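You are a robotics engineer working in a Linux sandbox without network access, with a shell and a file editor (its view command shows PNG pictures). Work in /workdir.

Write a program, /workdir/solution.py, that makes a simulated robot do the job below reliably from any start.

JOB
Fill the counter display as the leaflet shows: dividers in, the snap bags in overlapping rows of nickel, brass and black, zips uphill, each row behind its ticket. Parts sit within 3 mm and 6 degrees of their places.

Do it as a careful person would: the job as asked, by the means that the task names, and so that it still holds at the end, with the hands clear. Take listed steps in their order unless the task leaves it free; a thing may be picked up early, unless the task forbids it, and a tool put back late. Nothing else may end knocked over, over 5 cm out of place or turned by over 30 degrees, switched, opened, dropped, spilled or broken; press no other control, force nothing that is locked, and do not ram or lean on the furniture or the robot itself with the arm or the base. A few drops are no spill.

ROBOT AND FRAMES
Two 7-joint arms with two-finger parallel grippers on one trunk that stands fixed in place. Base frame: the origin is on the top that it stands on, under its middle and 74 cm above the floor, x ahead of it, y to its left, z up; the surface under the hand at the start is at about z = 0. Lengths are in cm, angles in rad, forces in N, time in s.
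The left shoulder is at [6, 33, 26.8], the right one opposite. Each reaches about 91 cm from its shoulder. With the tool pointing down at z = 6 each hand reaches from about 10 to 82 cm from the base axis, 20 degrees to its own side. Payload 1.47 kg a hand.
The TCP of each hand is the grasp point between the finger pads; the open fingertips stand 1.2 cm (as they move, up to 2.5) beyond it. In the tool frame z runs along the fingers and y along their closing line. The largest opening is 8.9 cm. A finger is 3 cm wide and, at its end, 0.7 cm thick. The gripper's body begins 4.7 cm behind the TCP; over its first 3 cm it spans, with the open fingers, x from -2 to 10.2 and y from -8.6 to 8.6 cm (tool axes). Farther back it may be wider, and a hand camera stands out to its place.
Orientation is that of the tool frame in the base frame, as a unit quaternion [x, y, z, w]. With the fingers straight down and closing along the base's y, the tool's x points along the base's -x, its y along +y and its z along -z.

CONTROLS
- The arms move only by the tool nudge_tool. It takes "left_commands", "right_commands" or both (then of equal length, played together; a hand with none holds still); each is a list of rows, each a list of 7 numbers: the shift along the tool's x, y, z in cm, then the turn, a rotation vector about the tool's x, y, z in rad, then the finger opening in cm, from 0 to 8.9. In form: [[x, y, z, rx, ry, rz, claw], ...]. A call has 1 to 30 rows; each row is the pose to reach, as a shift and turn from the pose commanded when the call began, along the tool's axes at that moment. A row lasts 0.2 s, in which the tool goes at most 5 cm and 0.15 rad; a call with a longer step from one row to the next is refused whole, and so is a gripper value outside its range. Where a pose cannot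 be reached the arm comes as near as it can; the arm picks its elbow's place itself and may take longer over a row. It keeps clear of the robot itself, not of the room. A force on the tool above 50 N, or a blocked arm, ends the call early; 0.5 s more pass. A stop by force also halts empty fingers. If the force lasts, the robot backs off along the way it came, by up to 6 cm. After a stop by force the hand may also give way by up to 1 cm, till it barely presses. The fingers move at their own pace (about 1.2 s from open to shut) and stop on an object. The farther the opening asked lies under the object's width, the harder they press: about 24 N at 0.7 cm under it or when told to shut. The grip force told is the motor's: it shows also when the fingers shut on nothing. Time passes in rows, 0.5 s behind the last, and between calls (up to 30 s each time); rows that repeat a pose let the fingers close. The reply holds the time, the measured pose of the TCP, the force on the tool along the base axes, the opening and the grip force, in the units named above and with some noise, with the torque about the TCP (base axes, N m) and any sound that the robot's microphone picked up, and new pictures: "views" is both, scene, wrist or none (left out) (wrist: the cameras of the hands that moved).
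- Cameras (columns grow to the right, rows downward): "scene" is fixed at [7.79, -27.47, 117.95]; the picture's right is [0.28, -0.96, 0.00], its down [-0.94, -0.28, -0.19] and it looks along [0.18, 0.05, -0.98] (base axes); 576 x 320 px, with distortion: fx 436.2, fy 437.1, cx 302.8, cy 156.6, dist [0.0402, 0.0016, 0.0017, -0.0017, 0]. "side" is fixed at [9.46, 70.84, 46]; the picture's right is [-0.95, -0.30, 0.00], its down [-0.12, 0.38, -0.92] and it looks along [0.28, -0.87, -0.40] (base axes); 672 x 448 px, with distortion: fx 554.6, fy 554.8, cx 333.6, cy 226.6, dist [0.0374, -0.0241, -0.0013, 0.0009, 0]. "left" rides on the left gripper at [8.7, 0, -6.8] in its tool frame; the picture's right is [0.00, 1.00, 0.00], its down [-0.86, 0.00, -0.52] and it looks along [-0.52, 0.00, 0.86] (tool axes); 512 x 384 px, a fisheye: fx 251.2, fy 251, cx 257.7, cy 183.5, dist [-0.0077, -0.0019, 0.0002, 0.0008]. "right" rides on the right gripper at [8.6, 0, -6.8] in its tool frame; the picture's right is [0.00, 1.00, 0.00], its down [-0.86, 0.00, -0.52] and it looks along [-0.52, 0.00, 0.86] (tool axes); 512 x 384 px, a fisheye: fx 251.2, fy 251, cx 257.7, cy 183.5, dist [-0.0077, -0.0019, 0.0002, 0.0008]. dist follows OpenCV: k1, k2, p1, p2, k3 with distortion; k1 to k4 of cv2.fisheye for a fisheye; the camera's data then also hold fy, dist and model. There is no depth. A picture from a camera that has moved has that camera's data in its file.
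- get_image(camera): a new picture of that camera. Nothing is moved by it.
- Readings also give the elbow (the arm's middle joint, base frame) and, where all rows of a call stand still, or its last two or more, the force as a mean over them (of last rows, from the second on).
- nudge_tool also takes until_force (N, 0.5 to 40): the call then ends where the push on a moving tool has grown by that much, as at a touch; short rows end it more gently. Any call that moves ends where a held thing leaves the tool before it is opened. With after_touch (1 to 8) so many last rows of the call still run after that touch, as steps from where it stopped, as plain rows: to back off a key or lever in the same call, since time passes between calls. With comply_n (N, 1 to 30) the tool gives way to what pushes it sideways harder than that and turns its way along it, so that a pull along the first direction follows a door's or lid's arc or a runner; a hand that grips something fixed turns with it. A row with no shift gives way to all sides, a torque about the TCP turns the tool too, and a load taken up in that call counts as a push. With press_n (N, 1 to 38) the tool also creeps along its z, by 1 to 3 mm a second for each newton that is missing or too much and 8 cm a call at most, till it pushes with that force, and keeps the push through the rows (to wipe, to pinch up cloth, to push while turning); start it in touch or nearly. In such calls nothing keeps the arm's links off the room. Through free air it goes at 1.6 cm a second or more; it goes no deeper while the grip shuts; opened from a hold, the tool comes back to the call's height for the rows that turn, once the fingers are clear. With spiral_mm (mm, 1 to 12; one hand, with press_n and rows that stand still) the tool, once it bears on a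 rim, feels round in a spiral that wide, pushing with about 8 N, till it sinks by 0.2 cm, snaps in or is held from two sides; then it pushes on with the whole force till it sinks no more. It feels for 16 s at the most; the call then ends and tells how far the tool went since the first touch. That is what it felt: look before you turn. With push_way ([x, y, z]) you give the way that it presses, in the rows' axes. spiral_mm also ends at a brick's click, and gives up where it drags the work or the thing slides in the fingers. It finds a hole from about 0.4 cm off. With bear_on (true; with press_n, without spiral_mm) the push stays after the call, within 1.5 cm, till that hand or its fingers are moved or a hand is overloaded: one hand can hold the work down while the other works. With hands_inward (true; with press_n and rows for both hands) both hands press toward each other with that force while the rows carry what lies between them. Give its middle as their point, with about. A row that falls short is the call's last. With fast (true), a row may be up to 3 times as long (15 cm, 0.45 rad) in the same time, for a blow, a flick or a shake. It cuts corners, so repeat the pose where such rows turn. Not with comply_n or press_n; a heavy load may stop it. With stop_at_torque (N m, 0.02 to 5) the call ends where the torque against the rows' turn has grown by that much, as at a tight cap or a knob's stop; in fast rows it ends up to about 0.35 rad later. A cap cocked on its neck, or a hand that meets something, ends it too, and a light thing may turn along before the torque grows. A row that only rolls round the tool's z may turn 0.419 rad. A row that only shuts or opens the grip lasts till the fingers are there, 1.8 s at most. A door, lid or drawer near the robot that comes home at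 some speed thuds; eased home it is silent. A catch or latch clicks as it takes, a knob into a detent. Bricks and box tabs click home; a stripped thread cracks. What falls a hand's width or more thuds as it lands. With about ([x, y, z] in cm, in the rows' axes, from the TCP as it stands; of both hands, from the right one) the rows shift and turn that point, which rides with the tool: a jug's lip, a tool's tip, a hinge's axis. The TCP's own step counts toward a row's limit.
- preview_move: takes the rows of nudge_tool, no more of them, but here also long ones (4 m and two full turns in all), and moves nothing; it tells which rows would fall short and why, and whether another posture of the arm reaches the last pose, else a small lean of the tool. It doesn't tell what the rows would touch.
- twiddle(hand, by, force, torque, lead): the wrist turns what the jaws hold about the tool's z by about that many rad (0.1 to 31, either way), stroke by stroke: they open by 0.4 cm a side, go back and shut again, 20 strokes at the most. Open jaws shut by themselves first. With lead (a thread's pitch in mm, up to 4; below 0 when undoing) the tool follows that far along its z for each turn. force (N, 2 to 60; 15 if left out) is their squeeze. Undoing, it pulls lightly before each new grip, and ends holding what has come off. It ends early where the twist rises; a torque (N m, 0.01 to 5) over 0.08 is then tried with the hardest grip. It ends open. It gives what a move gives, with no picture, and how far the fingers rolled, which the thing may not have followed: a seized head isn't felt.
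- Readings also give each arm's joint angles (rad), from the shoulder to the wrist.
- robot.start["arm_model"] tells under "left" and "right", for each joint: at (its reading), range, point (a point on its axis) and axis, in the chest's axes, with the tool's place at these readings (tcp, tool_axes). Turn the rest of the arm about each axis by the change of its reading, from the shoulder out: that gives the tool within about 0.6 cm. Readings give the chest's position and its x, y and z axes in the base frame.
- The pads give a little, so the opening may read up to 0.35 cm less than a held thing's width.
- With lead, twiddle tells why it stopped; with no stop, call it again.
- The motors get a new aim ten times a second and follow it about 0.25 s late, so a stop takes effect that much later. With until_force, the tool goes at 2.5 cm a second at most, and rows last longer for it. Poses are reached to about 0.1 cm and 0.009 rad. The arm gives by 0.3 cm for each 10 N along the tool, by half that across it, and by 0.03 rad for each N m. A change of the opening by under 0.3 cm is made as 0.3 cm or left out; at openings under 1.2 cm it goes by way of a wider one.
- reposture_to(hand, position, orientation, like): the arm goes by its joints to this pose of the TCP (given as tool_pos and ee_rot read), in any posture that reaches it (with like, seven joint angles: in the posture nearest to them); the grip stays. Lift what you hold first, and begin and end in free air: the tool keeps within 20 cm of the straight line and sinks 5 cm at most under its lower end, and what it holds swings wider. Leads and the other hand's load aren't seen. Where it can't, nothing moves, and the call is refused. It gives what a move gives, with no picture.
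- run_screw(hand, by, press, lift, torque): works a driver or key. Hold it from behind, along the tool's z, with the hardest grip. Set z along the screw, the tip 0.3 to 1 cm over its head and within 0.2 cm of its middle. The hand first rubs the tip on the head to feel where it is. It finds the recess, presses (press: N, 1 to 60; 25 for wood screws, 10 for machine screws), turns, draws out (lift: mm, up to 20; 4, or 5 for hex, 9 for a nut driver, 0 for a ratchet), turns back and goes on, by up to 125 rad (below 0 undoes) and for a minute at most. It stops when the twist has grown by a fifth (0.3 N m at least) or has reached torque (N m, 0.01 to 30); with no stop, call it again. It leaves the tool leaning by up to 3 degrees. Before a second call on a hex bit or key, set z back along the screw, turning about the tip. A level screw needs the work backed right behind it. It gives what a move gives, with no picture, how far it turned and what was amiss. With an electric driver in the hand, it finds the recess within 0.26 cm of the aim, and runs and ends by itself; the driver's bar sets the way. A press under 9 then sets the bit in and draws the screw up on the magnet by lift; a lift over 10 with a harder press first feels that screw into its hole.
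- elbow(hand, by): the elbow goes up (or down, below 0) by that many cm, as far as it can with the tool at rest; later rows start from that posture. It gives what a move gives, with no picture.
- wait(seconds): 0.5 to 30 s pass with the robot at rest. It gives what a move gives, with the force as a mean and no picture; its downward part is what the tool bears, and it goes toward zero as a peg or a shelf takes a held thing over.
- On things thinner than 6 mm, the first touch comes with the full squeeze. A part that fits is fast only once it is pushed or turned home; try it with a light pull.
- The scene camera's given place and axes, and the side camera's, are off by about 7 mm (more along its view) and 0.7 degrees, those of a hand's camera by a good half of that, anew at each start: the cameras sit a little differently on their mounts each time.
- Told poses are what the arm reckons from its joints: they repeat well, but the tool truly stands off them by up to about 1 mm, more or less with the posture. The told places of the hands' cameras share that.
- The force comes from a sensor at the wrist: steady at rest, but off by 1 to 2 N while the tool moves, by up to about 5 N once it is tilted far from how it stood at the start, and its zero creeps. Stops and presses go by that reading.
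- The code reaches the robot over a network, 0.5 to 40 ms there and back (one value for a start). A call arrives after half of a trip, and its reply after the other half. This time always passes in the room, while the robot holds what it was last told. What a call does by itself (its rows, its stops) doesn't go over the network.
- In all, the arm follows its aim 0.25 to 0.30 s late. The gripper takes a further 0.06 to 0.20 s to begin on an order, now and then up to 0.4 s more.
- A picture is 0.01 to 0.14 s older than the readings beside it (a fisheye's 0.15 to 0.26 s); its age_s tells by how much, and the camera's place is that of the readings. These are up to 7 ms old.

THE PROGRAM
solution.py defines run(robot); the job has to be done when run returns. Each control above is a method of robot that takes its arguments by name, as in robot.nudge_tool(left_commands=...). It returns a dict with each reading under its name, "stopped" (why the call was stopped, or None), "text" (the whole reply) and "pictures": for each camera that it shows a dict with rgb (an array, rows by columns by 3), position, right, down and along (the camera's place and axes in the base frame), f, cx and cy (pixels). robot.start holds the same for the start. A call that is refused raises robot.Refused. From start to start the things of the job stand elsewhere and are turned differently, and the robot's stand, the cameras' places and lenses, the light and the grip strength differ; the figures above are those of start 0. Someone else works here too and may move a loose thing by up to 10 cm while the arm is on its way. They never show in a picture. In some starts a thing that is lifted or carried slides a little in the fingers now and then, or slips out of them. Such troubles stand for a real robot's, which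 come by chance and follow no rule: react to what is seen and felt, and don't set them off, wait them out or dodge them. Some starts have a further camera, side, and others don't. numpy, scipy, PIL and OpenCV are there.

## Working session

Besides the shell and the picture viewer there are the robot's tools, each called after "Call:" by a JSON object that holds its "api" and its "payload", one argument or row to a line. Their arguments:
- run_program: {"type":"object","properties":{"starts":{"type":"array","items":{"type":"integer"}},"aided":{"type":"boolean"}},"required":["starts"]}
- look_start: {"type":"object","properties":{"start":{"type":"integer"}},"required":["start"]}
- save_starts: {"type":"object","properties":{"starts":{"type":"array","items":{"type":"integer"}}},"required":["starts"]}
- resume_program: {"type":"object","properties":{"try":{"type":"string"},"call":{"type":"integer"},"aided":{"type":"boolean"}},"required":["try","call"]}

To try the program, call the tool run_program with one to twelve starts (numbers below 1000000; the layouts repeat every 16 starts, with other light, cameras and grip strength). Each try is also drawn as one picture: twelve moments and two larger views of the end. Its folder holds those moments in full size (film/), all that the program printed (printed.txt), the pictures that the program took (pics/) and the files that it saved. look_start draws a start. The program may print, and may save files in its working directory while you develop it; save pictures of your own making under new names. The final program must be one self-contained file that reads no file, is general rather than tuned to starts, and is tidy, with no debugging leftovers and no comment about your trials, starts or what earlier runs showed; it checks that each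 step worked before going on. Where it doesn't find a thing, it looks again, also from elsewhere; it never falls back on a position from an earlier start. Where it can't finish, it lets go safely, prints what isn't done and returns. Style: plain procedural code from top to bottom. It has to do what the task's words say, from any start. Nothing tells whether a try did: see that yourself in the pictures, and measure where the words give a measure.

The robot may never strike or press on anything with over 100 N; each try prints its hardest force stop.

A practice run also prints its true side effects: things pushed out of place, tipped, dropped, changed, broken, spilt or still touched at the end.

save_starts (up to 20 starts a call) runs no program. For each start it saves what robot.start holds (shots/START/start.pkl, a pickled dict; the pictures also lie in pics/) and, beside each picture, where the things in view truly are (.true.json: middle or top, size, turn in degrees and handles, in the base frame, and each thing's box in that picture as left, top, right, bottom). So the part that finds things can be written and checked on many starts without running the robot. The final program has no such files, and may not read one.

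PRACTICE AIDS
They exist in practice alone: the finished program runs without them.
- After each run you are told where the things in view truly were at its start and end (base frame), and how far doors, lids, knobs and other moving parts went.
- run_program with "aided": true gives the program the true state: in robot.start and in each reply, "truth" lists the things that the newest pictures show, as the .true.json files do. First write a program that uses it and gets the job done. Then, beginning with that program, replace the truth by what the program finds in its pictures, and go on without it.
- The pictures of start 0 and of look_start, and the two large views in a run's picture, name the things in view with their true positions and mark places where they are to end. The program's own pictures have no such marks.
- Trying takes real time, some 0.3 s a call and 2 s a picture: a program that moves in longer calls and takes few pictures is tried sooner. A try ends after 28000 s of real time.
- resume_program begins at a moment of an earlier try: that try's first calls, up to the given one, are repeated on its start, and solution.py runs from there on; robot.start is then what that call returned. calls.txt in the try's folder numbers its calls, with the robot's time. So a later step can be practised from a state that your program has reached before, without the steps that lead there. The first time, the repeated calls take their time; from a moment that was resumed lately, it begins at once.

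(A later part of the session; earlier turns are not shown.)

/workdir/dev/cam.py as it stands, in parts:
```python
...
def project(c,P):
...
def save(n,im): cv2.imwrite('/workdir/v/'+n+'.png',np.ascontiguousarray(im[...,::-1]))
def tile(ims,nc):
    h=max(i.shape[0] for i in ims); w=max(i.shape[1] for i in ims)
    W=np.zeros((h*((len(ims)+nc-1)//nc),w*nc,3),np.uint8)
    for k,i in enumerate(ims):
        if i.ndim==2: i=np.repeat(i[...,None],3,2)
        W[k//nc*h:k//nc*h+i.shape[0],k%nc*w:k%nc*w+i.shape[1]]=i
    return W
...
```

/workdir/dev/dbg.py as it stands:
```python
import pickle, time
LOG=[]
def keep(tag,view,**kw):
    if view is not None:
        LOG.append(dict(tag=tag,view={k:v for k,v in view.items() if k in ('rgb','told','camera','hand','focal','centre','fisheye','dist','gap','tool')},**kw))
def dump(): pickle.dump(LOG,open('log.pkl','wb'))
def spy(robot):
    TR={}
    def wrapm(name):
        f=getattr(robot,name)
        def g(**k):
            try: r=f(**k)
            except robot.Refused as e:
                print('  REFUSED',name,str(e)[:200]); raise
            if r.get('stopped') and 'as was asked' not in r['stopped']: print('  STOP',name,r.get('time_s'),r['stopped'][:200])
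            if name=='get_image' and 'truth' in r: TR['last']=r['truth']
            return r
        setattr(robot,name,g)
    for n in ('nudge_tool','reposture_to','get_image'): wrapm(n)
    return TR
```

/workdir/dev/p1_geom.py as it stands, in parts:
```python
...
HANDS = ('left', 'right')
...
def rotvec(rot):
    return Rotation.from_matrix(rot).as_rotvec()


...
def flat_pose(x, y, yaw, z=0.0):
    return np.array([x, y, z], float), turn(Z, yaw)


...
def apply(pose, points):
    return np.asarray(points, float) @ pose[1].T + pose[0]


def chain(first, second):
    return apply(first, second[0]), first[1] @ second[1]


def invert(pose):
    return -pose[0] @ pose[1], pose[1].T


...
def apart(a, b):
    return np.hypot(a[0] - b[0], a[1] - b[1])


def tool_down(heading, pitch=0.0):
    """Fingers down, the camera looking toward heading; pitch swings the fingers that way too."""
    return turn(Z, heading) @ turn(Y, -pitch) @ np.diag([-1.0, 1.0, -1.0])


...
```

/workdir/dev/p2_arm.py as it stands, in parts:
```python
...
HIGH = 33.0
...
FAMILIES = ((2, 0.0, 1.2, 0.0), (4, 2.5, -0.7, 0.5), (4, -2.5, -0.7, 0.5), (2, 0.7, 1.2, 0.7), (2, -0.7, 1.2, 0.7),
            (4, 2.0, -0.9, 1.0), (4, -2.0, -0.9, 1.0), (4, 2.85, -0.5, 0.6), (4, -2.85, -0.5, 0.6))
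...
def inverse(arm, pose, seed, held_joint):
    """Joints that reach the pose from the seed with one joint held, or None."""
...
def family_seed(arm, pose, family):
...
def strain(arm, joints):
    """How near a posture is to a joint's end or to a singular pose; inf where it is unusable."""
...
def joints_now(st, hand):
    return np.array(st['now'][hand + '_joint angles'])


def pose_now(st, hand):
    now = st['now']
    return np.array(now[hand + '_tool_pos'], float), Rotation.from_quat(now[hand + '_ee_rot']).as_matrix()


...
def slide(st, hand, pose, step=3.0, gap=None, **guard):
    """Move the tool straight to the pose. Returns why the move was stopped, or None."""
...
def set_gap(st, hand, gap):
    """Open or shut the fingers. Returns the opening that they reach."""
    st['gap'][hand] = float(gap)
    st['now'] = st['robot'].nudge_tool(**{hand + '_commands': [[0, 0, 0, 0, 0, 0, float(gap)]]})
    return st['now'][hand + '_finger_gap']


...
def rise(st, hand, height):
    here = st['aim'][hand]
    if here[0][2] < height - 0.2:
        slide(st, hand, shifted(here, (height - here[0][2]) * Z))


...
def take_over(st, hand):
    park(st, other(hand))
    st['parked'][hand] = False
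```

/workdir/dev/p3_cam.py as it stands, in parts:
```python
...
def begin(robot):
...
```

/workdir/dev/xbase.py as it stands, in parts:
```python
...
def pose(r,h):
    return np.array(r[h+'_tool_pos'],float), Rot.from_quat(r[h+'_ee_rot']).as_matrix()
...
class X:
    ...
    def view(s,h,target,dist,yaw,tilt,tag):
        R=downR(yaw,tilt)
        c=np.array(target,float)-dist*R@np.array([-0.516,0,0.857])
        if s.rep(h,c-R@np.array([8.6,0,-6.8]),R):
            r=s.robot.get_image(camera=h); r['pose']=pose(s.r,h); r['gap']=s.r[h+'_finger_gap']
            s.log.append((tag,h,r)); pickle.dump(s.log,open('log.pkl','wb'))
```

View /workdir/start0/pics/000_scene.png

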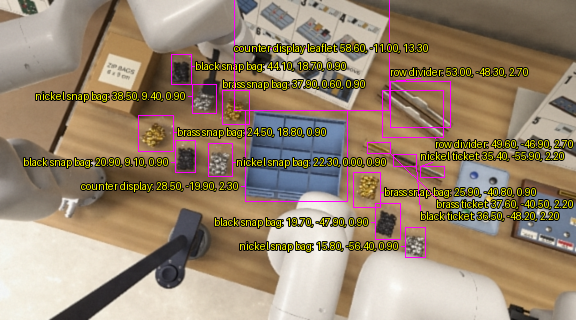

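View /workdir/start0/pics/000_side.png

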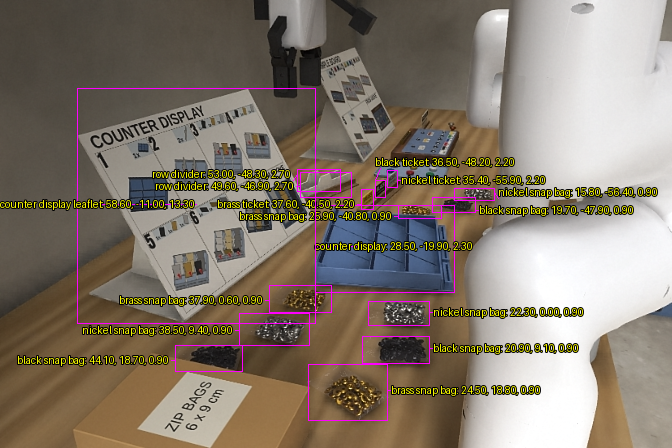

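```bash
cd /workdir/dev; cat > e6.py <<'EOF'
def rp(st,h,pose,q,tag):
    robot=st['robot']; a=joints_now(st,h)
    k={} if q is None else dict(like=q.tolist())
    try:
        st['now']=robot.reposture_to(hand=h,position=pose[0].tolist(),orientation=Rotation.from_matrix(pose[1]).as_quat().tolist(),**k)
        st['aim'][h]=pose; print(tag,'OK',a.round(2),'->',joints_now(st,h).round(2),'asked',None if q is None else q.round(2),st['now']['stopped']); return True
    except robot.Refused as e:
        print(tag,'REF',a.round(2),'->',None if q is None else q.round(2),str(e)[:80]); return False
def ik(st,h,pose,fam):
    arm=st['arms'][h]; return inverse(arm,pose,family_seed(arm,pose,fam),fam[0])
def run(robot):
    np.set_printoptions(suppress=True,linewidth=200)
    st=begin(robot); h='left'; print(st['arms'][h]['range'].T)
    for x in HANDS: rise(st,x,HIGH)
    take_over(st,h)
    b=st['arms'][h]['base']
    A=(b+[36,0,22],tool_down(np.pi))
    rp(st,h,A,ik(st,h,A,FAMILIES[0]),'A')
    for r in (30,25,21,18,15,13,11):
        s=slide(st,h,(b+[r,0,9],tool_down(np.pi))); print('unflipped',r,s,pose_now(st,h)[0]-b,joints_now(st,h).round(2))
        if s: print(st['now']['text'][:600]); break
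    slide(st,h,A); rp(st,h,A,ik(st,h,A,FAMILIES[0]),'A')
    for fam in FAMILIES[1:3]+FAMILIES[7:9]:
        for r,z in((36,22),(28,22),(22,18)):
            P=(b+[r,0,z],tool_down(np.pi)); q=ik(st,h,P,fam)
            if q is None: print('no ik',fam,r); continue
            if rp(st,h,P,q,'flip %s r%d'%(fam[1],r)):
                for r2 in (18,15,13,11):
                    s=slide(st,h,(b+[r2,0,9],tool_down(np.pi))); print('  flipped',r2,s,pose_now(st,h)[0]-b,joints_now(st,h).round(2))
                    if s: break
                slide(st,h,P); rp(st,h,A,ik(st,h,A,FAMILIES[0]),'A')
                break
    for r in (18,15,13):
        P=(b+[r,0,12],tool_down(np.pi))
        if rp(st,h,P,None,'nolike %d'%r):
            rp(st,h,A,ik(st,h,A,FAMILIES[0]),'A')
EOF
cat p1_geom.py p2_arm.py p3_cam.py dbg.py e6.py > ../solution.py
```

```text
(no output)
```

Call:
{"api": "run_program", "payload": {
  "starts": [19],
  "aided": true
}}

```text
start 19: the program ran to its end; ended at 100 s after 47 calls; force stops 0; side effects: none; picture: runs/008_start19/film.png
truly, at the start (base frame, cm): counter display middle [27.7, 55.5, 2.3], turned -99.0 degrees; nickel snap bag middle [19.0, 75.0, 0.9], turned -78.0 degrees; nickel snap bag middle [33.1, 82.4, 0.9], turned -85.0 degrees; nickel snap bag middle [5.1, 20.9, 0.9], turned 91.0 degrees; brass snap bag middle [11.8, 93.4, 0.9], turned -132.0 degrees; brass snap bag middle [34.1, 74.3, 0.9], turned -97.0 degrees; brass snap bag middle [19.8, 35.7, 0.9], turned -95.0 degrees; black snap bag middle [15.1, 83.0, 0.9], turned -94.0 degrees; black snap bag middle [41.9, 91.4, 0.9], turned 102.0 degrees; black snap bag middle [18.0, 26.2, 0.9], turned -106.0 degrees; row divider middle [35.4, 25.5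, 2.7], turned 7.0 degrees; row divider middle [39.0, 26.0, 2.7], turned 7.0 degrees; nickel ticket middle [28.5, 19.2, 2.2], turned -90.0 degrees; brass ticket middle [28.5, 34.8, 2.2], turned -90.0 degrees; black ticket middle [28.5, 27.0, 2.2], turned -90.0 degrees; sample board leaflet middle [51.9, -20.0, 13.3], turned -90.0 degrees
truly, at the end (base frame, cm): counter display middle [27.7, 55.5, 2.3], turned -99.0 degrees; nickel snap bag middle [19.0, 75.0, 0.9], turned -78.0 degrees; nickel snap bag middle [33.1, 82.4, 0.9], turned -85.0 degrees; nickel snap bag middle [5.1, 20.9, 0.9], turned 91.0 degrees; brass snap bag middle [11.8, 93.4, 0.9], turned -132.0 degrees; brass snap bag middle [34.1, 74.3, 0.9], turned -97.0 degrees; brass snap bag middle [19.8, 35.7, 0.9], turned -95.0 degrees; black snap bag middle [15.1, 83.0, 0.9], turned -94.0 degrees; black snap bag middle [41.9, 91.4, 0.9], turned 102.0 degrees; black snap bag middle [18.0, 26.2, 0.9], turned -106.0 degrees; row divider middle [35.4, 25.5, 2.7], turned 7.0 degrees; row divider middle [39.0, 26.0, 2.7], turned 7.0 degrees; nickel ticket middle [28.5, 19.2, 2.2], turned -90.0 degrees; brass ticket middle [28.5, 34.8, 2.2], turned -90.0 degrees; black ticket middle [28.5, 27.0, 2.2], turned -90.0 degrees; divider rest middle [37.2, 25.7, 0.8], turned -83.0 degrees
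None [15.02  0.04  8.97] [ 1.86  0.68 -2.26  2.9  -2.44 -0.86  2.1 ]
  flipped 13 None [12.99  0.02  9.  ] [ 1.92  0.74 -2.36  2.96 -2.47 -0.88  2.08]
  flipped 11 fell short [11.87  0.    8.97] [ 1.94  0.78 -2.4   3.   -2.49 -0.89  2.06]
A OK [ 1.12  0.63 -1.58  1.94 -2.48 -1.29  2.47] -> [ 0.   -0.36  0.    2.42 -0.    1.08  0.  ] asked [ 0.   -0.36  0.    2.43 -0.    1.08 -0.  ] None
flip 2.85 r36 OK [ 0.   -0.36  0.    2.42 -0.    1.08  0.  ] -> [-1.11  0.47  1.45  1.92  2.64 -1.2  -2.63] asked [-0.96  0.29  1.15  1.9   2.85 -1.14 -2.84] None
  flipped 18 None [17.99 -0.03  8.98] [-1.85  0.52  2.16  2.78  2.51 -0.78 -2.28]
  flipped 15 None [15.02  0.05  8.98] [-2.18  0.48  2.45  2.85  2.68 -0.73 -2.46]
  flipped 13 None [13.05  0.    8.97] [-2.38  0.51  2.62  2.91  2.77 -0.72 -2.56]
  flipped 11 fell short [13.06 -0.01  8.97] [-2.38  0.5   2.62  2.9   2.77 -0.72 -2.56]
A OK [-1.13  0.58  1.55  1.93  2.53 -1.25 -2.52] -> [-0.02 -0.36  0.02  2.43  0.01  1.08 -0.  ] asked [ 0.   -0.36  0.    2.43 -0.    1.08 -0.  ] None
flip -2.85 r36 OK [-0.02 -0.36  0.02  2.43  0.01  1.08 -0.  ] -> [ 0.97  0.3  -1.17  1.9  -2.83 -1.14  2.82] asked [ 0.96  0.29 -1.15  1.9  -2.85 -1.14  2.84] None
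  flipped 18 None [17.96 -0.04  9.05] [ 1.9   0.48 -2.19  2.77 -2.56 -0.76  2.34]
  flipped 15 None [15.03  0.    9.04] [ 2.    0.58 -2.34  2.87 -2.55 -0.78  2.28]
  flipped 13 None [13.01  0.01  9.01] [ 2.04  0.65 -2.42  2.94 -2.56 -0.82  2.22]
  flipped 11 fell short [12.    0.01  9.01] [ 2.06  0.7  -2.46  2.97 -2.57 -0.83  2.2 ]
A OK [ 1.12  0.57 -1.54  1.93 -2.54 -1.26  2.51] -> [ 0.   -0.36 -0.    2.42 -0.    1.08  0.  ] asked [ 0.   -0.36  0.    2.43 -0.    1.08 -0.  ] None
nolike 18 OK [ 0.   -0.36 -0.    2.42 -0.    1.08  0.  ] -> [ 0.89 -1.59 -0.94  3.04 -0.94  1.66  0.81] asked None None
A OK [ 0.89 -1.59 -0.94  3.04 -0.94  1.66  0.81] -> [-0.   -0.36  0.01  2.43  0.    1.08  0.  ] asked [ 0.   -0.36  0.    2.43 -0.    1.08 -0.  ] None
nolike 15 OK [-0.   -0.36  0.01  2.43  0.    1.08  0.  ] -> [ 0.55 -1.56 -0.67  3.15 -0.68  1.55  0.56] asked None None
A OK [ 0.55 -1.56 -0.67  3.15 -0.68  1.55  0.56] -> [ 0.   -0.36 -0.    2.43 -0.    1.08  0.  ] asked [ 0.   -0.36  0.    2.43 -0.    1.08 -0.  ] None
nolike 13 OK [ 0.   -0.36 -0.    2.43 -0.    1.08  0.  ] -> [ 1.37 -0.97 -0.79  2.94  2.43 -1.12 -1.92] asked None None
A OK [ 1.37 -0.97 -0.79  2.94  2.43 -1.12 -1.92] -> [ 0.02 -0.36 -0.02  2.42 -0.01  1.08  0.01] asked [ 0.   -0.36  0.    2.43 -0.    1.08 -0.  ] None
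```

```bash
cd /workdir; cat runs/008_start19/printed.txt | cut -c1-260 | head -50
```

```text
[[-3.05433 -2.02458 -3.05433 -0.05236 -3.05433 -1.65806 -3.05433]
 [ 3.05433  2.05949  3.05433  3.15905  3.05433  3.10669  3.05433]]
A OK [-1.5  -0.27 -0.04  2.03 -0.01  1.38  1.6 ] -> [ 0.   -0.36  0.    2.42  0.    1.08  0.  ] asked [ 0.   -0.36  0.    2.43 -0.    1.08 -0.  ] None
unflipped 30 None [29.93  0.01  8.96] [ 0.   -0.33  0.    2.82  0.    0.65 -0.  ]
unflipped 25 None [24.98 -0.01  8.97] [ 0.   -0.55  0.    2.98  0.    0.71 -0.  ]
unflipped 21 None [20.99  0.02  9.01] [-0.   -0.78  0.    3.1   0.    0.83 -0.  ]
unflipped 18 None [17.93  0.    8.94] [ 0.4  -1.13 -0.62  3.16 -0.63  1.11  0.42]
unflipped 15 None [15.05 -0.06  9.02] [ 0.82 -2.   -1.13  3.16 -1.12  1.98  0.84]
unflipped 13 fell short [14.76  0.    9.05] [ 0.83 -2.02 -1.13  3.16 -1.12  2.01  0.86]
time_s: 15.6
left_tool_pos: [20.75, 33.01, 9.05]
left_ee_rot: [1.0, 0.0, -0.001, -0.001]
left_contact_force: [0.2, 0.0, -0.1]
left_torque: [0.0, 0.03, 0.0]
left_finger_gap: 8.88
left_grip_force: 0.1
left_joint angles: [0.834, -2.018, -1.131, 3.163, -1.121, 2.011, 0.855]
left_elbow: [-8.89, 56.52, 16.09]
left hand out of reach, approached as far as the arm can: row 1 (row 1: joint 2, 4 at its end (1 is at the shoulder); short by 1.7 cm and 0.0 rad)
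right_tool_pos: [22.08, -64.99, 32.99]
right_ee_rot: [0.997, 0.072, 0.002, -0.001]
right_contact_force: [0.2, 0.0, 0.1]
right_torque: [-0.01, 0.03, 
A OK [ 1.62 -1.35 -1.05  2.31 -1.04  1.78  0.91] -> [ 0.   -0.36 -0.    2.42 -0.    1.08  0.  ] asked [ 0.   -0.36  0.    2.43 -0.    1.08 -0.  ] None
flip 2.5 r36 OK [ 0.   -0.36 -0.    2.42 -0.    1.08  0.  ] -> [-1.13  0.64  1.6   1.95  2.48 -1.28 -2.46] asked [-1.13  0.61  1.57  1.94  2.5  -1.27 -2.48] None
  flipped 18 None [17.99  0.03  8.96] [-1.77  0.61  2.11  2.8   2.42 -0.83 -2.17]
  flipped 15 None [15.01  0.09  8.99] [-2.17  0.49  2.43  2.85  2.67 -0.73 -2.45]
  flipped 13 None [13.08  0.02  9.  ] [-2.4   0.5   2.63  2.9   2.78 -0.72 -2.58]
  flipped 11 fell short [13.08  0.02  8.99] [-2.4   0.5   2.63  2.9   2.78 -0.72 -2.58]
A OK [-1.13  0.57  1.55  1.94  2.53 -1.25 -2.51] -> [-0.   -0.36 -0.    2.42  0.    1.08 -0.  ] asked [ 0.   -0.36  0.    2.43 -0.    1.08 -0.  ] None
flip -2.5 r36 OK [-0.   -0.36 -0.    2.42  0.    1.08 -0.  ] -> [ 1.13  0.64 -1.6   1.95 -2.48 -1.29  2.45] asked [ 1.13  0.61 -1.57  1.94 -2.5  -1.27  2.48] None
  flipped 18 None [17.99  0.01  8.97] [ 1.77  0.6  -2.12  2.79 -2.43 -0.83  2.17]
  flipped 15 None [15.02  0.04  8.97] [ 1.86  0.68 -2.26  2.9  -2.44 -0.86  2.1 ]
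  flipped 13 None [12.99  0.02  9.  ] [ 1.92  0.74 -2.36  2.96 -2.47 -0.88  2.08]
  flipped 11 fell short [11.87  0.    8.97] [ 1.94  0.78 -2.4   3.   -2.49 -0.89  2.06]
A OK [ 1.12  0.63 -1.58  1.94 -2.48 -1.29  2.47] -> [ 0.   -0.36  0.    2.42 -0.    1.08  0.  ] asked [ 0.   -0.36  0.    2.43 -0.    1.08 -0.  ] None
flip 2.85 r36 OK [ 0.   -0.36  0.    2.42 -0.    1.08  0.  ] -> [-1.11  0.47  1.45  1.92  2.64 -1.2  -2.63] asked [-0.96  0.29  1.15  1.9   2.85 -1.14 -2.84] None
  flipped 18 None [17.99 -0.03  8.98] [-1.85  0.52  2.16  2.78  2.51 -0.78 -2.28]
  flipped 15 None [15.02  0.05  8.98] [-2.18  0.48  2.45  2.85  2.68 -0.73 -2.46]
  flipped 13 None [13.05  0.    8.97] [-2.38  0.51  2.62  2.91  2.77 -0.72 -2.56]
  flipped 11 fell short [13.06 -0.01  8.97] [-2.38  0.5   2.62  2.9   2.77 -0.72 -2.56]
A OK [-1.13  0.58  1.55  1.93  2.53 -1.25 -2.52] -> [-0.02 -0.36  0.02  2.43  0.01  1.08 -0.  ] asked [ 0.   -0.36  0.    2.43 -0.    1.08 -0.  ] None
flip -2.85 r36 OK [-0.02 -0.36  0.02  2.43  0.01  1.08 -0.  ] -> [ 0.97  0.3  -1.17  1.9  -2.83 -1.14  2.82] asked [ 0.96  0.29 -1.15  1.9  -2.85 -1.14  2.84] None
  flipped 18 None [17.96 -0.04  9.05] [ 1.9   0.48 -2.19  2.77 -2.56 -0.76  2.34]
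  flipped 15 None [15.03  0.    9.04] [ 2.    0.58 -2.34  2.87 -2.55 -0.78  2.28]
  flipped 13 None [13.01  0.01  9.01] [ 2.04  0.65 -2.42  2.94 -2.56 -0.82  2.22]
  flipped 11 fell short [12.    0.01  9.01] [ 2.06  0.7  -2.46  2.97 -2.57 -0.83  2.2 ]
A OK [ 1.12  0.57 -1.54  1.93 -2.54 -1.26  2.51] -> [ 0.   -0.36 -0.    2.42 -0.    1.08  0.  ] asked [ 0.   -0.36  0.    2.43 -0.    1.08 -0.  ] None
nolike 18 OK [ 0.   -0.36 -0.    2.42 -0.    1.08  0.  ] -> [ 0.89 -1.59 -0.94  3.04 -0.94  1.66  0.81] asked None None
A OK [ 0.89 -1.59 -0.94  3.04 -0.94  1.66  0.81] -> [-0.   -0.36  0.01  2.43  0.    1.08  0.  ] asked [ 0.   -0.36  0.    2.43 -0.    1.08 -0.  ] None
```

View /workdir/runs/008_start19/film.png

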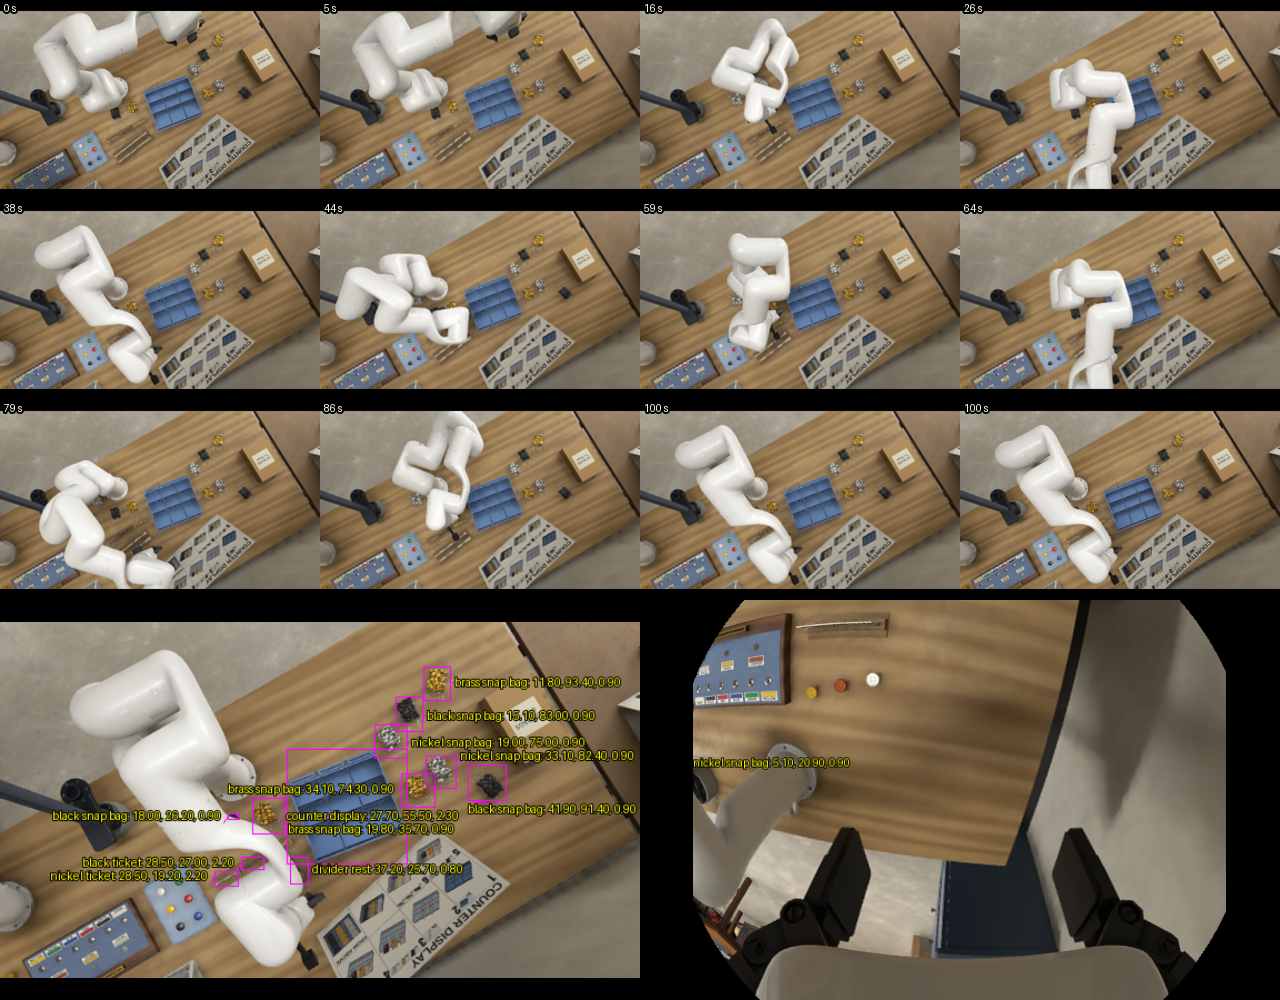

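```bash
cd /workdir; ls shots/0 shots/0/pics; python3 - <<'EOF'
import json,glob,numpy as np
for s in range(16):
    T={}
    for f in glob.glob(f'shots/{s}/pics/*.true.json'):
        j=json.load(open(f)); j=j if isinstance(j,list) else j.get('things',j)
        for t in j: T[(t['name'],tuple(t['centre']))]=t
    T=list(T.values()); b=np.array([6,33 if s==3 else -33])
    d=[t for t in T if t['name']=='counter display'][0]
    a=np.radians(d['yaw']); R=np.array([[np.cos(a),-np.sin(a)],[np.sin(a),np.cos(a)]])
    P=np.array([[x,y] for x in(-8.27,0,8.27) for y in(-10.6,-6,0,6)])@R.T+d['centre'][:2]
    r=np.linalg.norm(P-b,axis=1)
    out=[]
    for t in T:
        if 'bag' in t['name']:
            a=np.radians(t['yaw']+90); c=np.array(t['centre'][:2])-1.3*np.array([np.cos(a),np.sin(a)])
            v=c-b; rr=np.hypot(*v); rel=(np.degrees(a-np.arctan2(v[1],v[0]))+180)%360-180
            out.append((rr,rel,np.hypot(*(c+b*[-1,1]))))
    out.sort()
    print(s,d['centre'][:2],d['yaw'],'pocket min %.1f bag min %.1f'%(r.reshape(3,4)[:,0].min(),r.reshape(3,4)[:,1:].min()),len(out),' '.join('(%.1f,%d,%d)'%o for o in out if o[0]<23),'max %.1f'%out[-1][0])
EOF
```

```text
shots/0:
pics
start.pkl

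shots/0/pics:
000_left.json
000_left.png
000_left.true.json
000_right.json
000_right.png
000_right.true.json
000_scene.json
000_scene.png
000_scene.true.json
000_side.json
000_side.png
000_side.true.json
0 [28.5, -19.9] -80.0 pocket min 13.9 bag min 18.4 9 (19.3,47,81) (22.6,-159,76) max 63.2
1 [35.8, -19.7] 19.0 pocket min 25.4 bag min 24.4 9 (16.7,30,75) (20.7,44,81) max 58.2
2 [35.9, -18.2] -172.0 pocket min 31.5 bag min 23.8 9 (14.5,21,71) (19.5,4,79) max 58.9
3 [27.7, 55.5] -99.0 pocket min 18.8 bag min 21.0 9 (12.1,-90,53) (12.5,14,60) (12.8,-17,69) max 69.5
4 [27.5, -19.5] 180.0 pocket min 27.5 bag min 15.2 9 (14.7,47,72) (16.8,51,80) max 63.9
5 [33.0, -19.9] -89.0 pocket min 17.2 bag min 21.7 9 (15.0,22,74) (21.2,76,84) max 55.0
6 [32.9, -18.0] -89.0 pocket min 17.7 bag min 22.1 9 (12.4,-93,70) (17.8,41,81) (21.7,-59,45) max 56.9
7 [31.5, -18.4] -83.0 pocket min 16.8 bag min 21.3 9 (16.0,-152,73) (16.2,77,81) max 55.6
8 [36.7, -20.9] -91.0 pocket min 20.4 bag min 24.9 9 (10.8,-13,64) (22.7,13,82) max 64.0
9 [33.8, -19.4] -88.0 pocket min 18.2 bag min 22.7 9 (17.0,12,74) (18.0,44,81) max 62.6
10 [26.9, -20.4] -96.0 pocket min 11.0 bag min 14.9 9 (14.2,47,74) max 63.0
11 [27.3, -20.2] -84.0 pocket min 12.1 bag min 16.7 9 (16.9,87,81) (17.6,10,74) max 62.1
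12 [39.0, -17.7] 87.0 pocket min 43.6 bag min 27.6 9 (14.2,154,66) (20.1,28,79) (22.9,-45,45) max 60.1
13 [26.7, -21.3] -95.0 pocket min 10.4 bag min 14.6 9 (14.8,34,73) (19.6,52,81) max 60.5
14 [29.9, -20.6] -86.0 pocket min 14.3 bag min 18.9 9 (18.6,28,75) (22.1,36,83) max 64.5
15 [36.6, -20.2] 15.0 pocket min 25.4 bag min 24.6 9 (19.4,26,76) (20.2,57,82) (22.7,75,45) max 57.9
```

```bash
cd /workdir/dev; cat > e7.py <<'EOF'
def rp(st,h,pose,q,tag):
    robot=st['robot']; a=joints_now(st,h)
    k={} if q is None else dict(like=q.tolist())
    try:
        st['now']=robot.reposture_to(hand=h,position=pose[0].tolist(),orientation=Rotation.from_matrix(pose[1]).as_quat().tolist(),**k)
        st['aim'][h]=pose; LOG.append(('rp',True,a,joints_now(st,h),q,pose)); return True
    except robot.Refused as e:
        print(tag,'REF',a.round(2),'->',None if q is None else q.round(2),str(e)[:80]); LOG.append(('rp',False,a,None,q,pose))
        sh,rot=chain(invert(st['aim'][h]),pose)
        print('     ',robot.preview_move(**{h+'_commands':[[*map(float,sh),*map(float,rotvec(rot)),st['gap'][h]]]})['text'][:500])
        return False
def ik(st,h,pose,fam):
    arm=st['arms'][h]; return inverse(arm,pose,family_seed(arm,pose,fam),fam[0])
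def run(robot):
    np.set_printoptions(suppress=True,linewidth=200)
    st=begin(robot); h='left'
    for x in HANDS: rise(st,x,HIGH)
    b=st['arms'][h]['base']; az=0.9; u=np.array([np.cos(az),np.sin(az),0])
    A=(b+34*u+22*Z,tool_down(az+np.pi))
    qa=ik(st,h,A,FAMILIES[0]); rp(st,h,A,qa,'A')
    for fam in FAMILIES[1:3]:
        for hd,gap in((np.pi,6.8),(2.36,6.8),(-2.36,6.8),(1.57,6.8),(-1.57,6.8),(1.57,2),(-1.57,2),(0.8,6.8),(-0.8,6.8),(0,6.8)):
            set_gap(st,h,gap)
            P=(b+28*u+14*Z,tool_down(az+hd)); q=ik(st,h,P,fam)
            if q is None or strain(st['arms'][h],q)==np.inf: print('no ik',fam,hd,q); continue
            if not rp(st,h,P,q,'flip %s %s'%(fam[1],hd)):
                rp(st,h,A,qa,'A')
                if not rp(st,h,P,q,'flip2 %s %s'%(fam[1],hd)): continue
            s=slide(st,h,(b+22*u+4*Z,P[1]))
            s=s or slide(st,h,(b+8*u+4*Z,P[1]),step=0.5)
            why=[l for l in st['now']['text'].split('\n') if 'hand' in l and 'row' in l]
            print(fam[1],hd,gap,'r %.1f'%apart(pose_now(st,h)[0],b),joints_now(st,h).round(2),s,why)
            LOG.append(('limit',gap,joints_now(st,h),why))
            slide(st,h,P)
    LOG.append(('arm',st['arms'])); dump()
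EOF
cat p1_geom.py p2_arm.py p3_cam.py dbg.py e7.py > ../solution.py
```

```text
(no output)
```

Call:
{"api": "run_program", "payload": {
  "starts": [0],
  "aided": true
}}

```text
start 0: the program ran to its end; ended at 113 s after 57 calls; force stops 0; side effects: none; picture: runs/009_start0/film.png
truly, at the start (base frame, cm): counter display middle [28.5, -19.9, 2.3], turned -80.0 degrees; nickel snap bag middle [22.3, 0.0, 0.9], turned -80.0 degrees; nickel snap bag middle [38.5, 9.4, 0.9], turned -94.0 degrees; nickel snap bag middle [15.8, -56.4, 0.9], turned -79.0 degrees; brass snap bag middle [24.5, 18.8, 0.9], turned -117.0 degrees; brass snap bag middle [37.9, 0.6, 0.9], turned -91.0 degrees; brass snap bag middle [25.9, -40.8, 0.9], turned 90.0 degrees; black snap bag middle [20.9, 9.1, 0.9], turned -74.0 degrees; black snap bag middle [44.1, 18.7, 0.9], turned -73.0 degrees; black snap bag middle [19.7, -47.9, 0.9], turned -93.0 degrees; row divider middle [49.6, -46.9, 2.7], turned -22.0 degrees; row divider middle [53.0, -48.3, 2.7], turned -22.0 degrees; nickel ticket middle [35.4, -55.9, 2.2], turned -98.0 degrees; brass ticket middle [37.6, -40.5, 2.2], turned -98.0 degrees; black ticket middle [36.5, -48.2, 2.2], turned -98.0 degrees; counter display leaflet middle [58.6, -11.0, 13.3], turned -98.0 degrees
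truly, at the end (base frame, cm): counter display middle [28.5, -19.9, 2.3], turned -80.0 degrees; nickel snap bag middle [22.3, 0.0, 0.9], turned -80.0 degrees; nickel snap bag middle [38.5, 9.4, 0.9], turned -94.0 degrees; nickel snap bag middle [15.8, -56.4, 0.9], turned -79.0 degrees; brass snap bag middle [24.5, 18.8, 0.9], turned -117.0 degrees; brass snap bag middle [37.9, 0.6, 0.9], turned -91.0 degrees; brass snap bag middle [25.9, -40.8, 0.9], turned 90.0 degrees; black snap bag middle [20.9, 9.1, 0.9], turned -74.0 degrees; black snap bag middle [44.1, 18.7, 0.9], turned -73.0 degrees; black snap bag middle [19.7, -47.9, 0.9], turned -93.0 degrees; row divider middle [49.6, -46.9, 2.7], turned -22.0 degrees; row divider middle [53.0, -48.3, 2.7], turned -22.0 degrees; nickel ticket middle [35.4, -55.9, 2.2], turned -98.0 degrees; brass ticket middle [37.6, -40.5, 2.2], turned -98.0 degrees; black ticket middle [36.5, -48.2, 2.2], turned -98.0 degrees; stock carton middle [37.0, 32.0, 3.0], turned -90.0 degrees
 2.37626061  2.5        -0.98105208 -0.82124788]
no ik (4, 2.5, -0.7, 0.5) 0.8 [-2.33333115  0.53083031  1.75892224  2.37608779  2.5        -0.98106289  1.54853919]
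no ik (4, 2.5, -0.7, 0.5) -0.8 [-2.33329479  0.53084238  1.75904761  2.37616753  2.5        -0.98105788 -0.05127667]
no ik (4, 2.5, -0.7, 0.5) 0 [-2.33324723  0.53083123  1.75893192  2.37609394  2.5        -0.98106249  0.74863452]
-2.5 3.141592653589793 6.8 r 12.6 [ 0.92  0.54 -2.22  3.03 -2.35 -0.61  1.98] fell short ["left hand out of reach, approached as far as the arm can: row 20 (row 20: the arm would meet the robot's body; short by 0.7 cm and 0.0 rad)"]
-2.5 2.36 6.8 r 12.6 [ 0.95  0.52 -2.23  3.03 -2.37 -0.6   1.23] fell short ["left hand out of reach, approached as far as the arm can: row 20 (row 20: the arm would meet the robot's body; short by 0.6 cm and 0.0 rad)"]
no ik (4, -2.5, -0.7, 0.5) -2.36 [ 0.53376813  0.53078814 -1.7591715   2.37621478 -2.5        -0.98100168 -3.10840667]
-2.5 1.57 6.8 r 15.3 [ 0.84  0.45 -2.07  2.93 -2.37 -0.58  0.52] fell short ["left hand out of reach, approached as far as the arm can: row 15 (row 15: the arm would meet the robot's body; short by 0.5 cm and 0.0 rad)"]
-2.5 -1.57 6.8 r 15.3 [ 0.9   0.39 -2.1   2.91 -2.45 -0.55 -2.51] fell short ["left hand out of reach, approached as far as the arm can: row 15 (row 15: the arm would meet the robot's body; short by 0.8 cm and 0.0 rad)"]
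-2.5 1.57 2 r 14.0 [ 0.9   0.48 -2.14  2.98 -2.37 -0.59  0.48] fell short ["left hand out of reach, approached as far as the arm can: row 18 (row 18: the arm would meet the robot's body; short by 0.7 cm and 0.0 rad)"]
-2.5 -1.57 2 r 14.0 [ 0.97  0.42 -2.19  2.96 -2.46 -0.55 -2.54] fell short ["left hand out of reach, approached as far as the arm can: row 17 (row 17: the arm would meet the robot's body; short by 0.5 cm and 0.0 rad)"]
-2.5 0.8 6.8 r 12.3 [ 0.99  0.5  -2.26  3.03 -2.4  -0.58 -0.29] fell short ["left hand out of reach, approached as far as the arm can: row 20 (row 20: the arm would meet the robot's body; short by 0.3 cm and 0.0 rad)"]
-2.5 -0.8 6.8 r 12.7 [ 1.    0.47 -2.27  3.01 -2.43 -0.56 -1.85] fell short ["left hand out of reach, approached as far as the arm can: row 20 (row 20: the arm would meet the robot's body; short by 0.6 cm and 0.0 rad)"]
-2.5 0 6.8 r 18.1 [ 0.69  0.37 -1.87  2.82 -2.42 -0.56 -0.94] fell short ["left hand out of reach, approached as far as the arm can: row 9 (row 9: the arm would meet the robot's body; short by 0.6 cm and 0.0 rad)"]
```

```bash
cd /workdir; cat runs/009_start0/printed.txt | cut -c1-420
```

```text
no ik (4, 2.5, -0.7, 0.5) 3.141592653589793 [-2.33368078  0.53086498  1.75928148  2.37631629  2.5        -0.98104864 -2.39297967]
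no ik (4, 2.5, -0.7, 0.5) 2.36 [-2.33363573  0.53085414  1.75916919  2.37624488  2.5        -0.9810531   3.10852569]
no ik (4, 2.5, -0.7, 0.5) -2.36 [-2.33360001  0.53086602  1.75929231  2.37632318  2.5        -0.98104819 -1.61129347]
no ik (4, 2.5, -0.7, 0.5) 1.57 [-2.33348917  0.53083967  1.75901916  2.37614945  2.5        -0.98105905  2.31849541]
no ik (4, 2.5, -0.7, 0.5) -1.57 [-2.33343847  0.5308565   1.75919394  2.37626061  2.5        -0.98105208 -0.82124788]
no ik (4, 2.5, -0.7, 0.5) 1.57 [-2.33348917  0.53083967  1.75901916  2.37614945  2.5        -0.98105905  2.31849541]
no ik (4, 2.5, -0.7, 0.5) -1.57 [-2.33343847  0.5308565   1.75919394  2.37626061  2.5        -0.98105208 -0.82124788]
no ik (4, 2.5, -0.7, 0.5) 0.8 [-2.33333115  0.53083031  1.75892224  2.37608779  2.5        -0.98106289  1.54853919]
no ik (4, 2.5, -0.7, 0.5) -0.8 [-2.33329479  0.53084238  1.75904761  2.37616753  2.5        -0.98105788 -0.05127667]
no ik (4, 2.5, -0.7, 0.5) 0 [-2.33324723  0.53083123  1.75893192  2.37609394  2.5        -0.98106249  0.74863452]
-2.5 3.141592653589793 6.8 r 12.6 [ 0.92  0.54 -2.22  3.03 -2.35 -0.61  1.98] fell short ["left hand out of reach, approached as far as the arm can: row 20 (row 20: the arm would meet the robot's body; short by 0.7 cm and 0.0 rad)"]
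-2.5 2.36 6.8 r 12.6 [ 0.95  0.52 -2.23  3.03 -2.37 -0.6   1.23] fell short ["left hand out of reach, approached as far as the arm can: row 20 (row 20: the arm would meet the robot's body; short by 0.6 cm and 0.0 rad)"]
no ik (4, -2.5, -0.7, 0.5) -2.36 [ 0.53376813  0.53078814 -1.7591715   2.37621478 -2.5        -0.98100168 -3.10840667]
-2.5 1.57 6.8 r 15.3 [ 0.84  0.45 -2.07  2.93 -2.37 -0.58  0.52] fell short ["left hand out of reach, approached as far as the arm can: row 15 (row 15: the arm would meet the robot's body; short by 0.5 cm and 0.0 rad)"]
-2.5 -1.57 6.8 r 15.3 [ 0.9   0.39 -2.1   2.91 -2.45 -0.55 -2.51] fell short ["left hand out of reach, approached as far as the arm can: row 15 (row 15: the arm would meet the robot's body; short by 0.8 cm and 0.0 rad)"]
-2.5 1.57 2 r 14.0 [ 0.9   0.48 -2.14  2.98 -2.37 -0.59  0.48] fell short ["left hand out of reach, approached as far as the arm can: row 18 (row 18: the arm would meet the robot's body; short by 0.7 cm and 0.0 rad)"]
-2.5 -1.57 2 r 14.0 [ 0.97  0.42 -2.19  2.96 -2.46 -0.55 -2.54] fell short ["left hand out of reach, approached as far as the arm can: row 17 (row 17: the arm would meet the robot's body; short by 0.5 cm and 0.0 rad)"]
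-2.5 0.8 6.8 r 12.3 [ 0.99  0.5  -2.26  3.03 -2.4  -0.58 -0.29] fell short ["left hand out of reach, approached as far as the arm can: row 20 (row 20: the arm would meet the robot's body; short by 0.3 cm and 0.0 rad)"]
-2.5 -0.8 6.8 r 12.7 [ 1.    0.47 -2.27  3.01 -2.43 -0.56 -1.85] fell short ["left hand out of reach, approached as far as the arm can: row 20 (row 20: the arm would meet the robot's body; short by 0.6 cm and 0.0 rad)"]
-2.5 0 6.8 r 18.1 [ 0.69  0.37 -1.87  2.82 -2.42 -0.56 -0.94] fell short ["left hand out of reach, approached as far as the arm can: row 9 (row 9: the arm would meet the robot's body; short by 0.6 cm and 0.0 rad)"]
```

```bash
cd /workdir
cd dev; cat > dv.py <<'EOF'
import pickle,sys,glob,os,time
for f in ('p1_geom','p2_arm','p3_cam','p4_see','p5_job'):
    if os.path.exists(f'/workdir/dev/{f}.py'): exec(compile(open(f'/workdir/dev/{f}.py').read(),f,'exec'))
from cam import save,tile,up
np.set_printoptions(suppress=True,linewidth=200,precision=3)
def load(run): return pickle.load(open(glob.glob(f'/workdir/runs/{run}*/log.pkl')[0],'rb'))
def rect(view,pose,xr,yr,res):
    a=np.arange(xr[0],xr[1],res); b=np.arange(yr[1],yr[0],-res)
    P=apply(pose,np.stack(np.broadcast_arrays(a[None,:],b[:,None],0.0),-1))
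    m=project(view,P).astype(np.float32)
    return cv2.remap(view['rgb'],m[...,0],m[...,1],cv2.INTER_CUBIC)
def label(im,t,col=(255,255,0)):
    im=np.ascontiguousarray(im).copy(); cv2.putText(im,str(t),(3,12),0,0.4,col,1); return im
EOF
python3 - <<'EOF'
from dv import *
for run in ('007_start24','007_start19'):
    L=load(run); ims=[]
    for e in L:
        if e['tag'] in('bagtop','bagpre'):
            b=e['bag']; p=flat_pose(*b['centre'][:2],np.radians(b['yaw']),0.9)
            ims.append(label(rect(e['view'],p,(-4.5,4.5),(-8.5,6),0.045),e['tag']))
    save('b'+run[-2:],tile(ims,6))
EOF
```

```text
(no output)
```

View /workdir/v/b24.png

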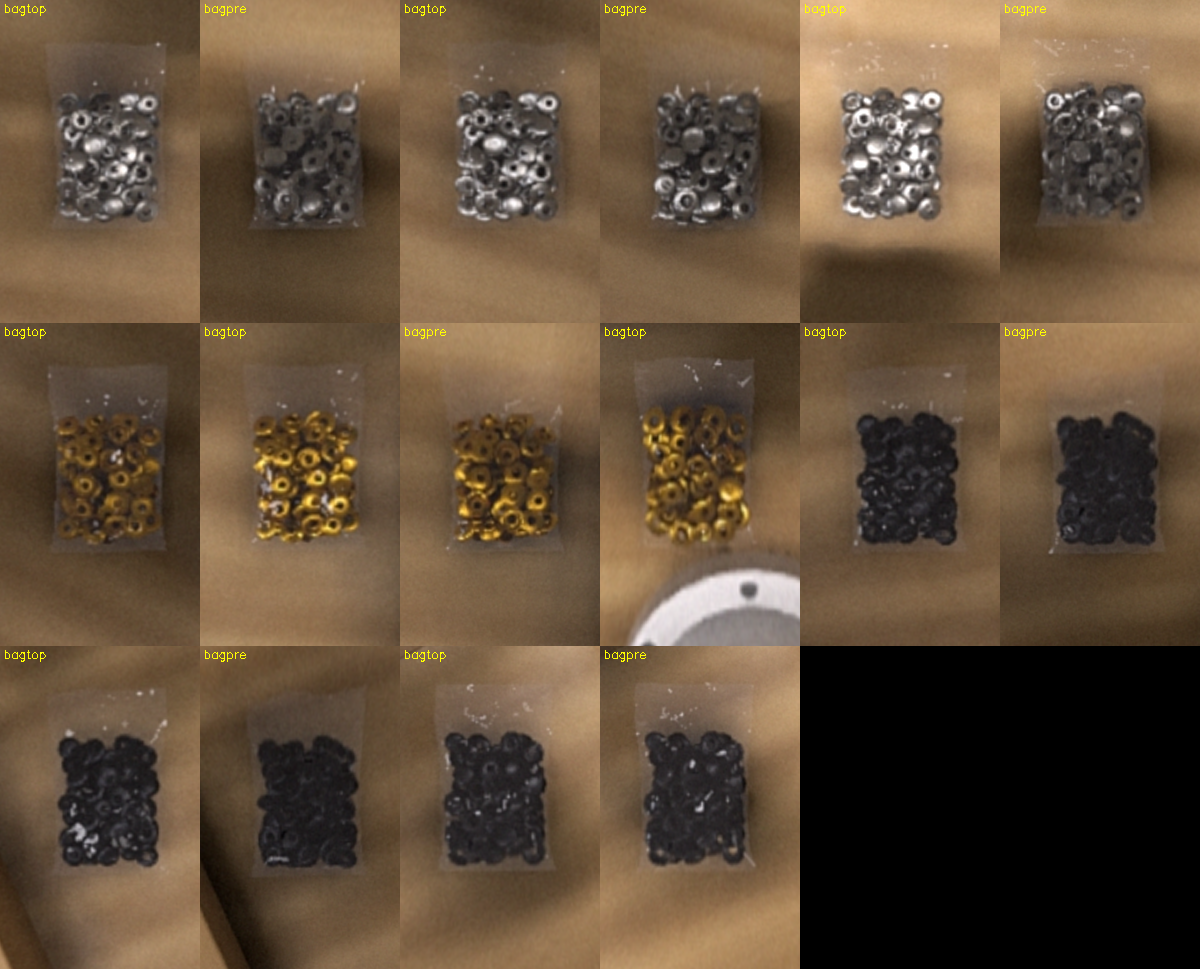

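View /workdir/v/b19.png

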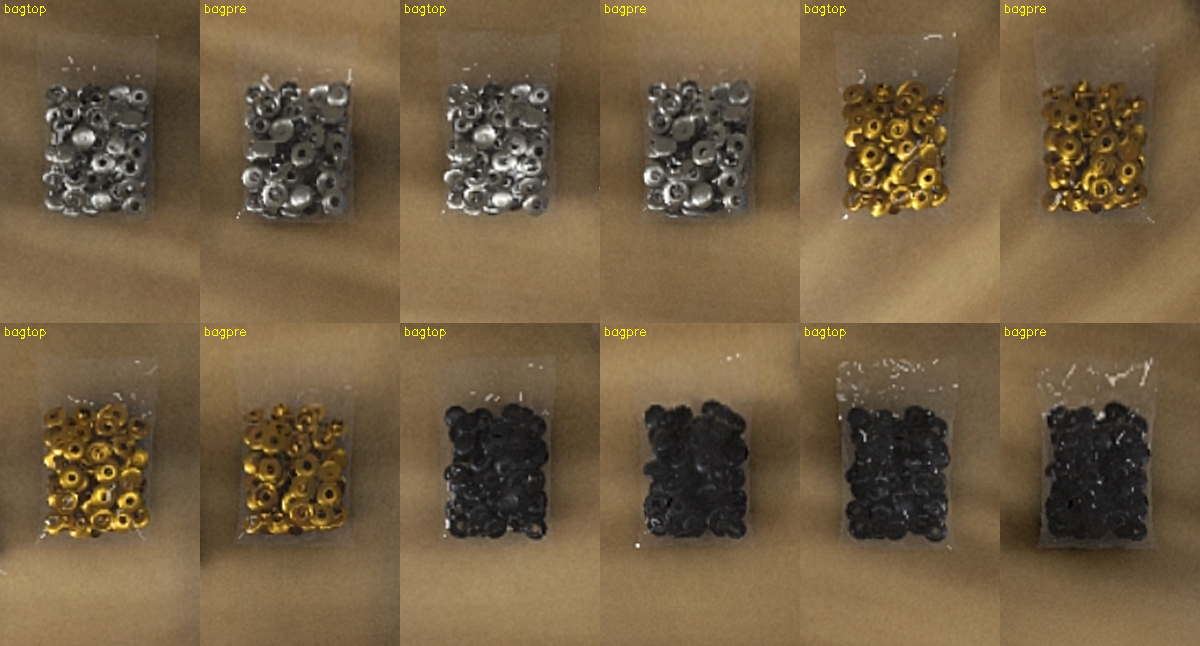

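```bash
cd /workdir/dev; python3 - <<'EOF'
from dv import *
ims=[]
for run in ('007_start24','007_start19'):
    L=load(run)
    for e in L:
        if e['tag'] in('bagtop','bagpre'):
            b=e['bag']; p=flat_pose(*b['centre'][:2],np.radians(b['yaw']),0.9)
            im=rect(e['view'],p,(-5,5),(-8.5,6),0.07).astype(np.float32)
            m=np.ones(im.shape[:2],bool); m[10:-25,25:-25]=False
            f=cv2.GaussianBlur(im,(0,0),1.5)
            A=np.c_[f[m][:,0],np.ones(m.sum())]; k=np.linalg.lstsq(A,f[m][:,2],rcond=None)[0]
            k0=np.median(f[m][:,2]/f[m][:,0])
            h=f[...,2]-k0*f[...,0]
            ims.append(label(np.repeat(np.clip(128+h*8,0,255).astype(np.uint8)[...,None],3,2),'%.2f %.0f'%(k[0],k[1])))
save('h',tile(ims,10))
EOF
```

```text
(no output)
```

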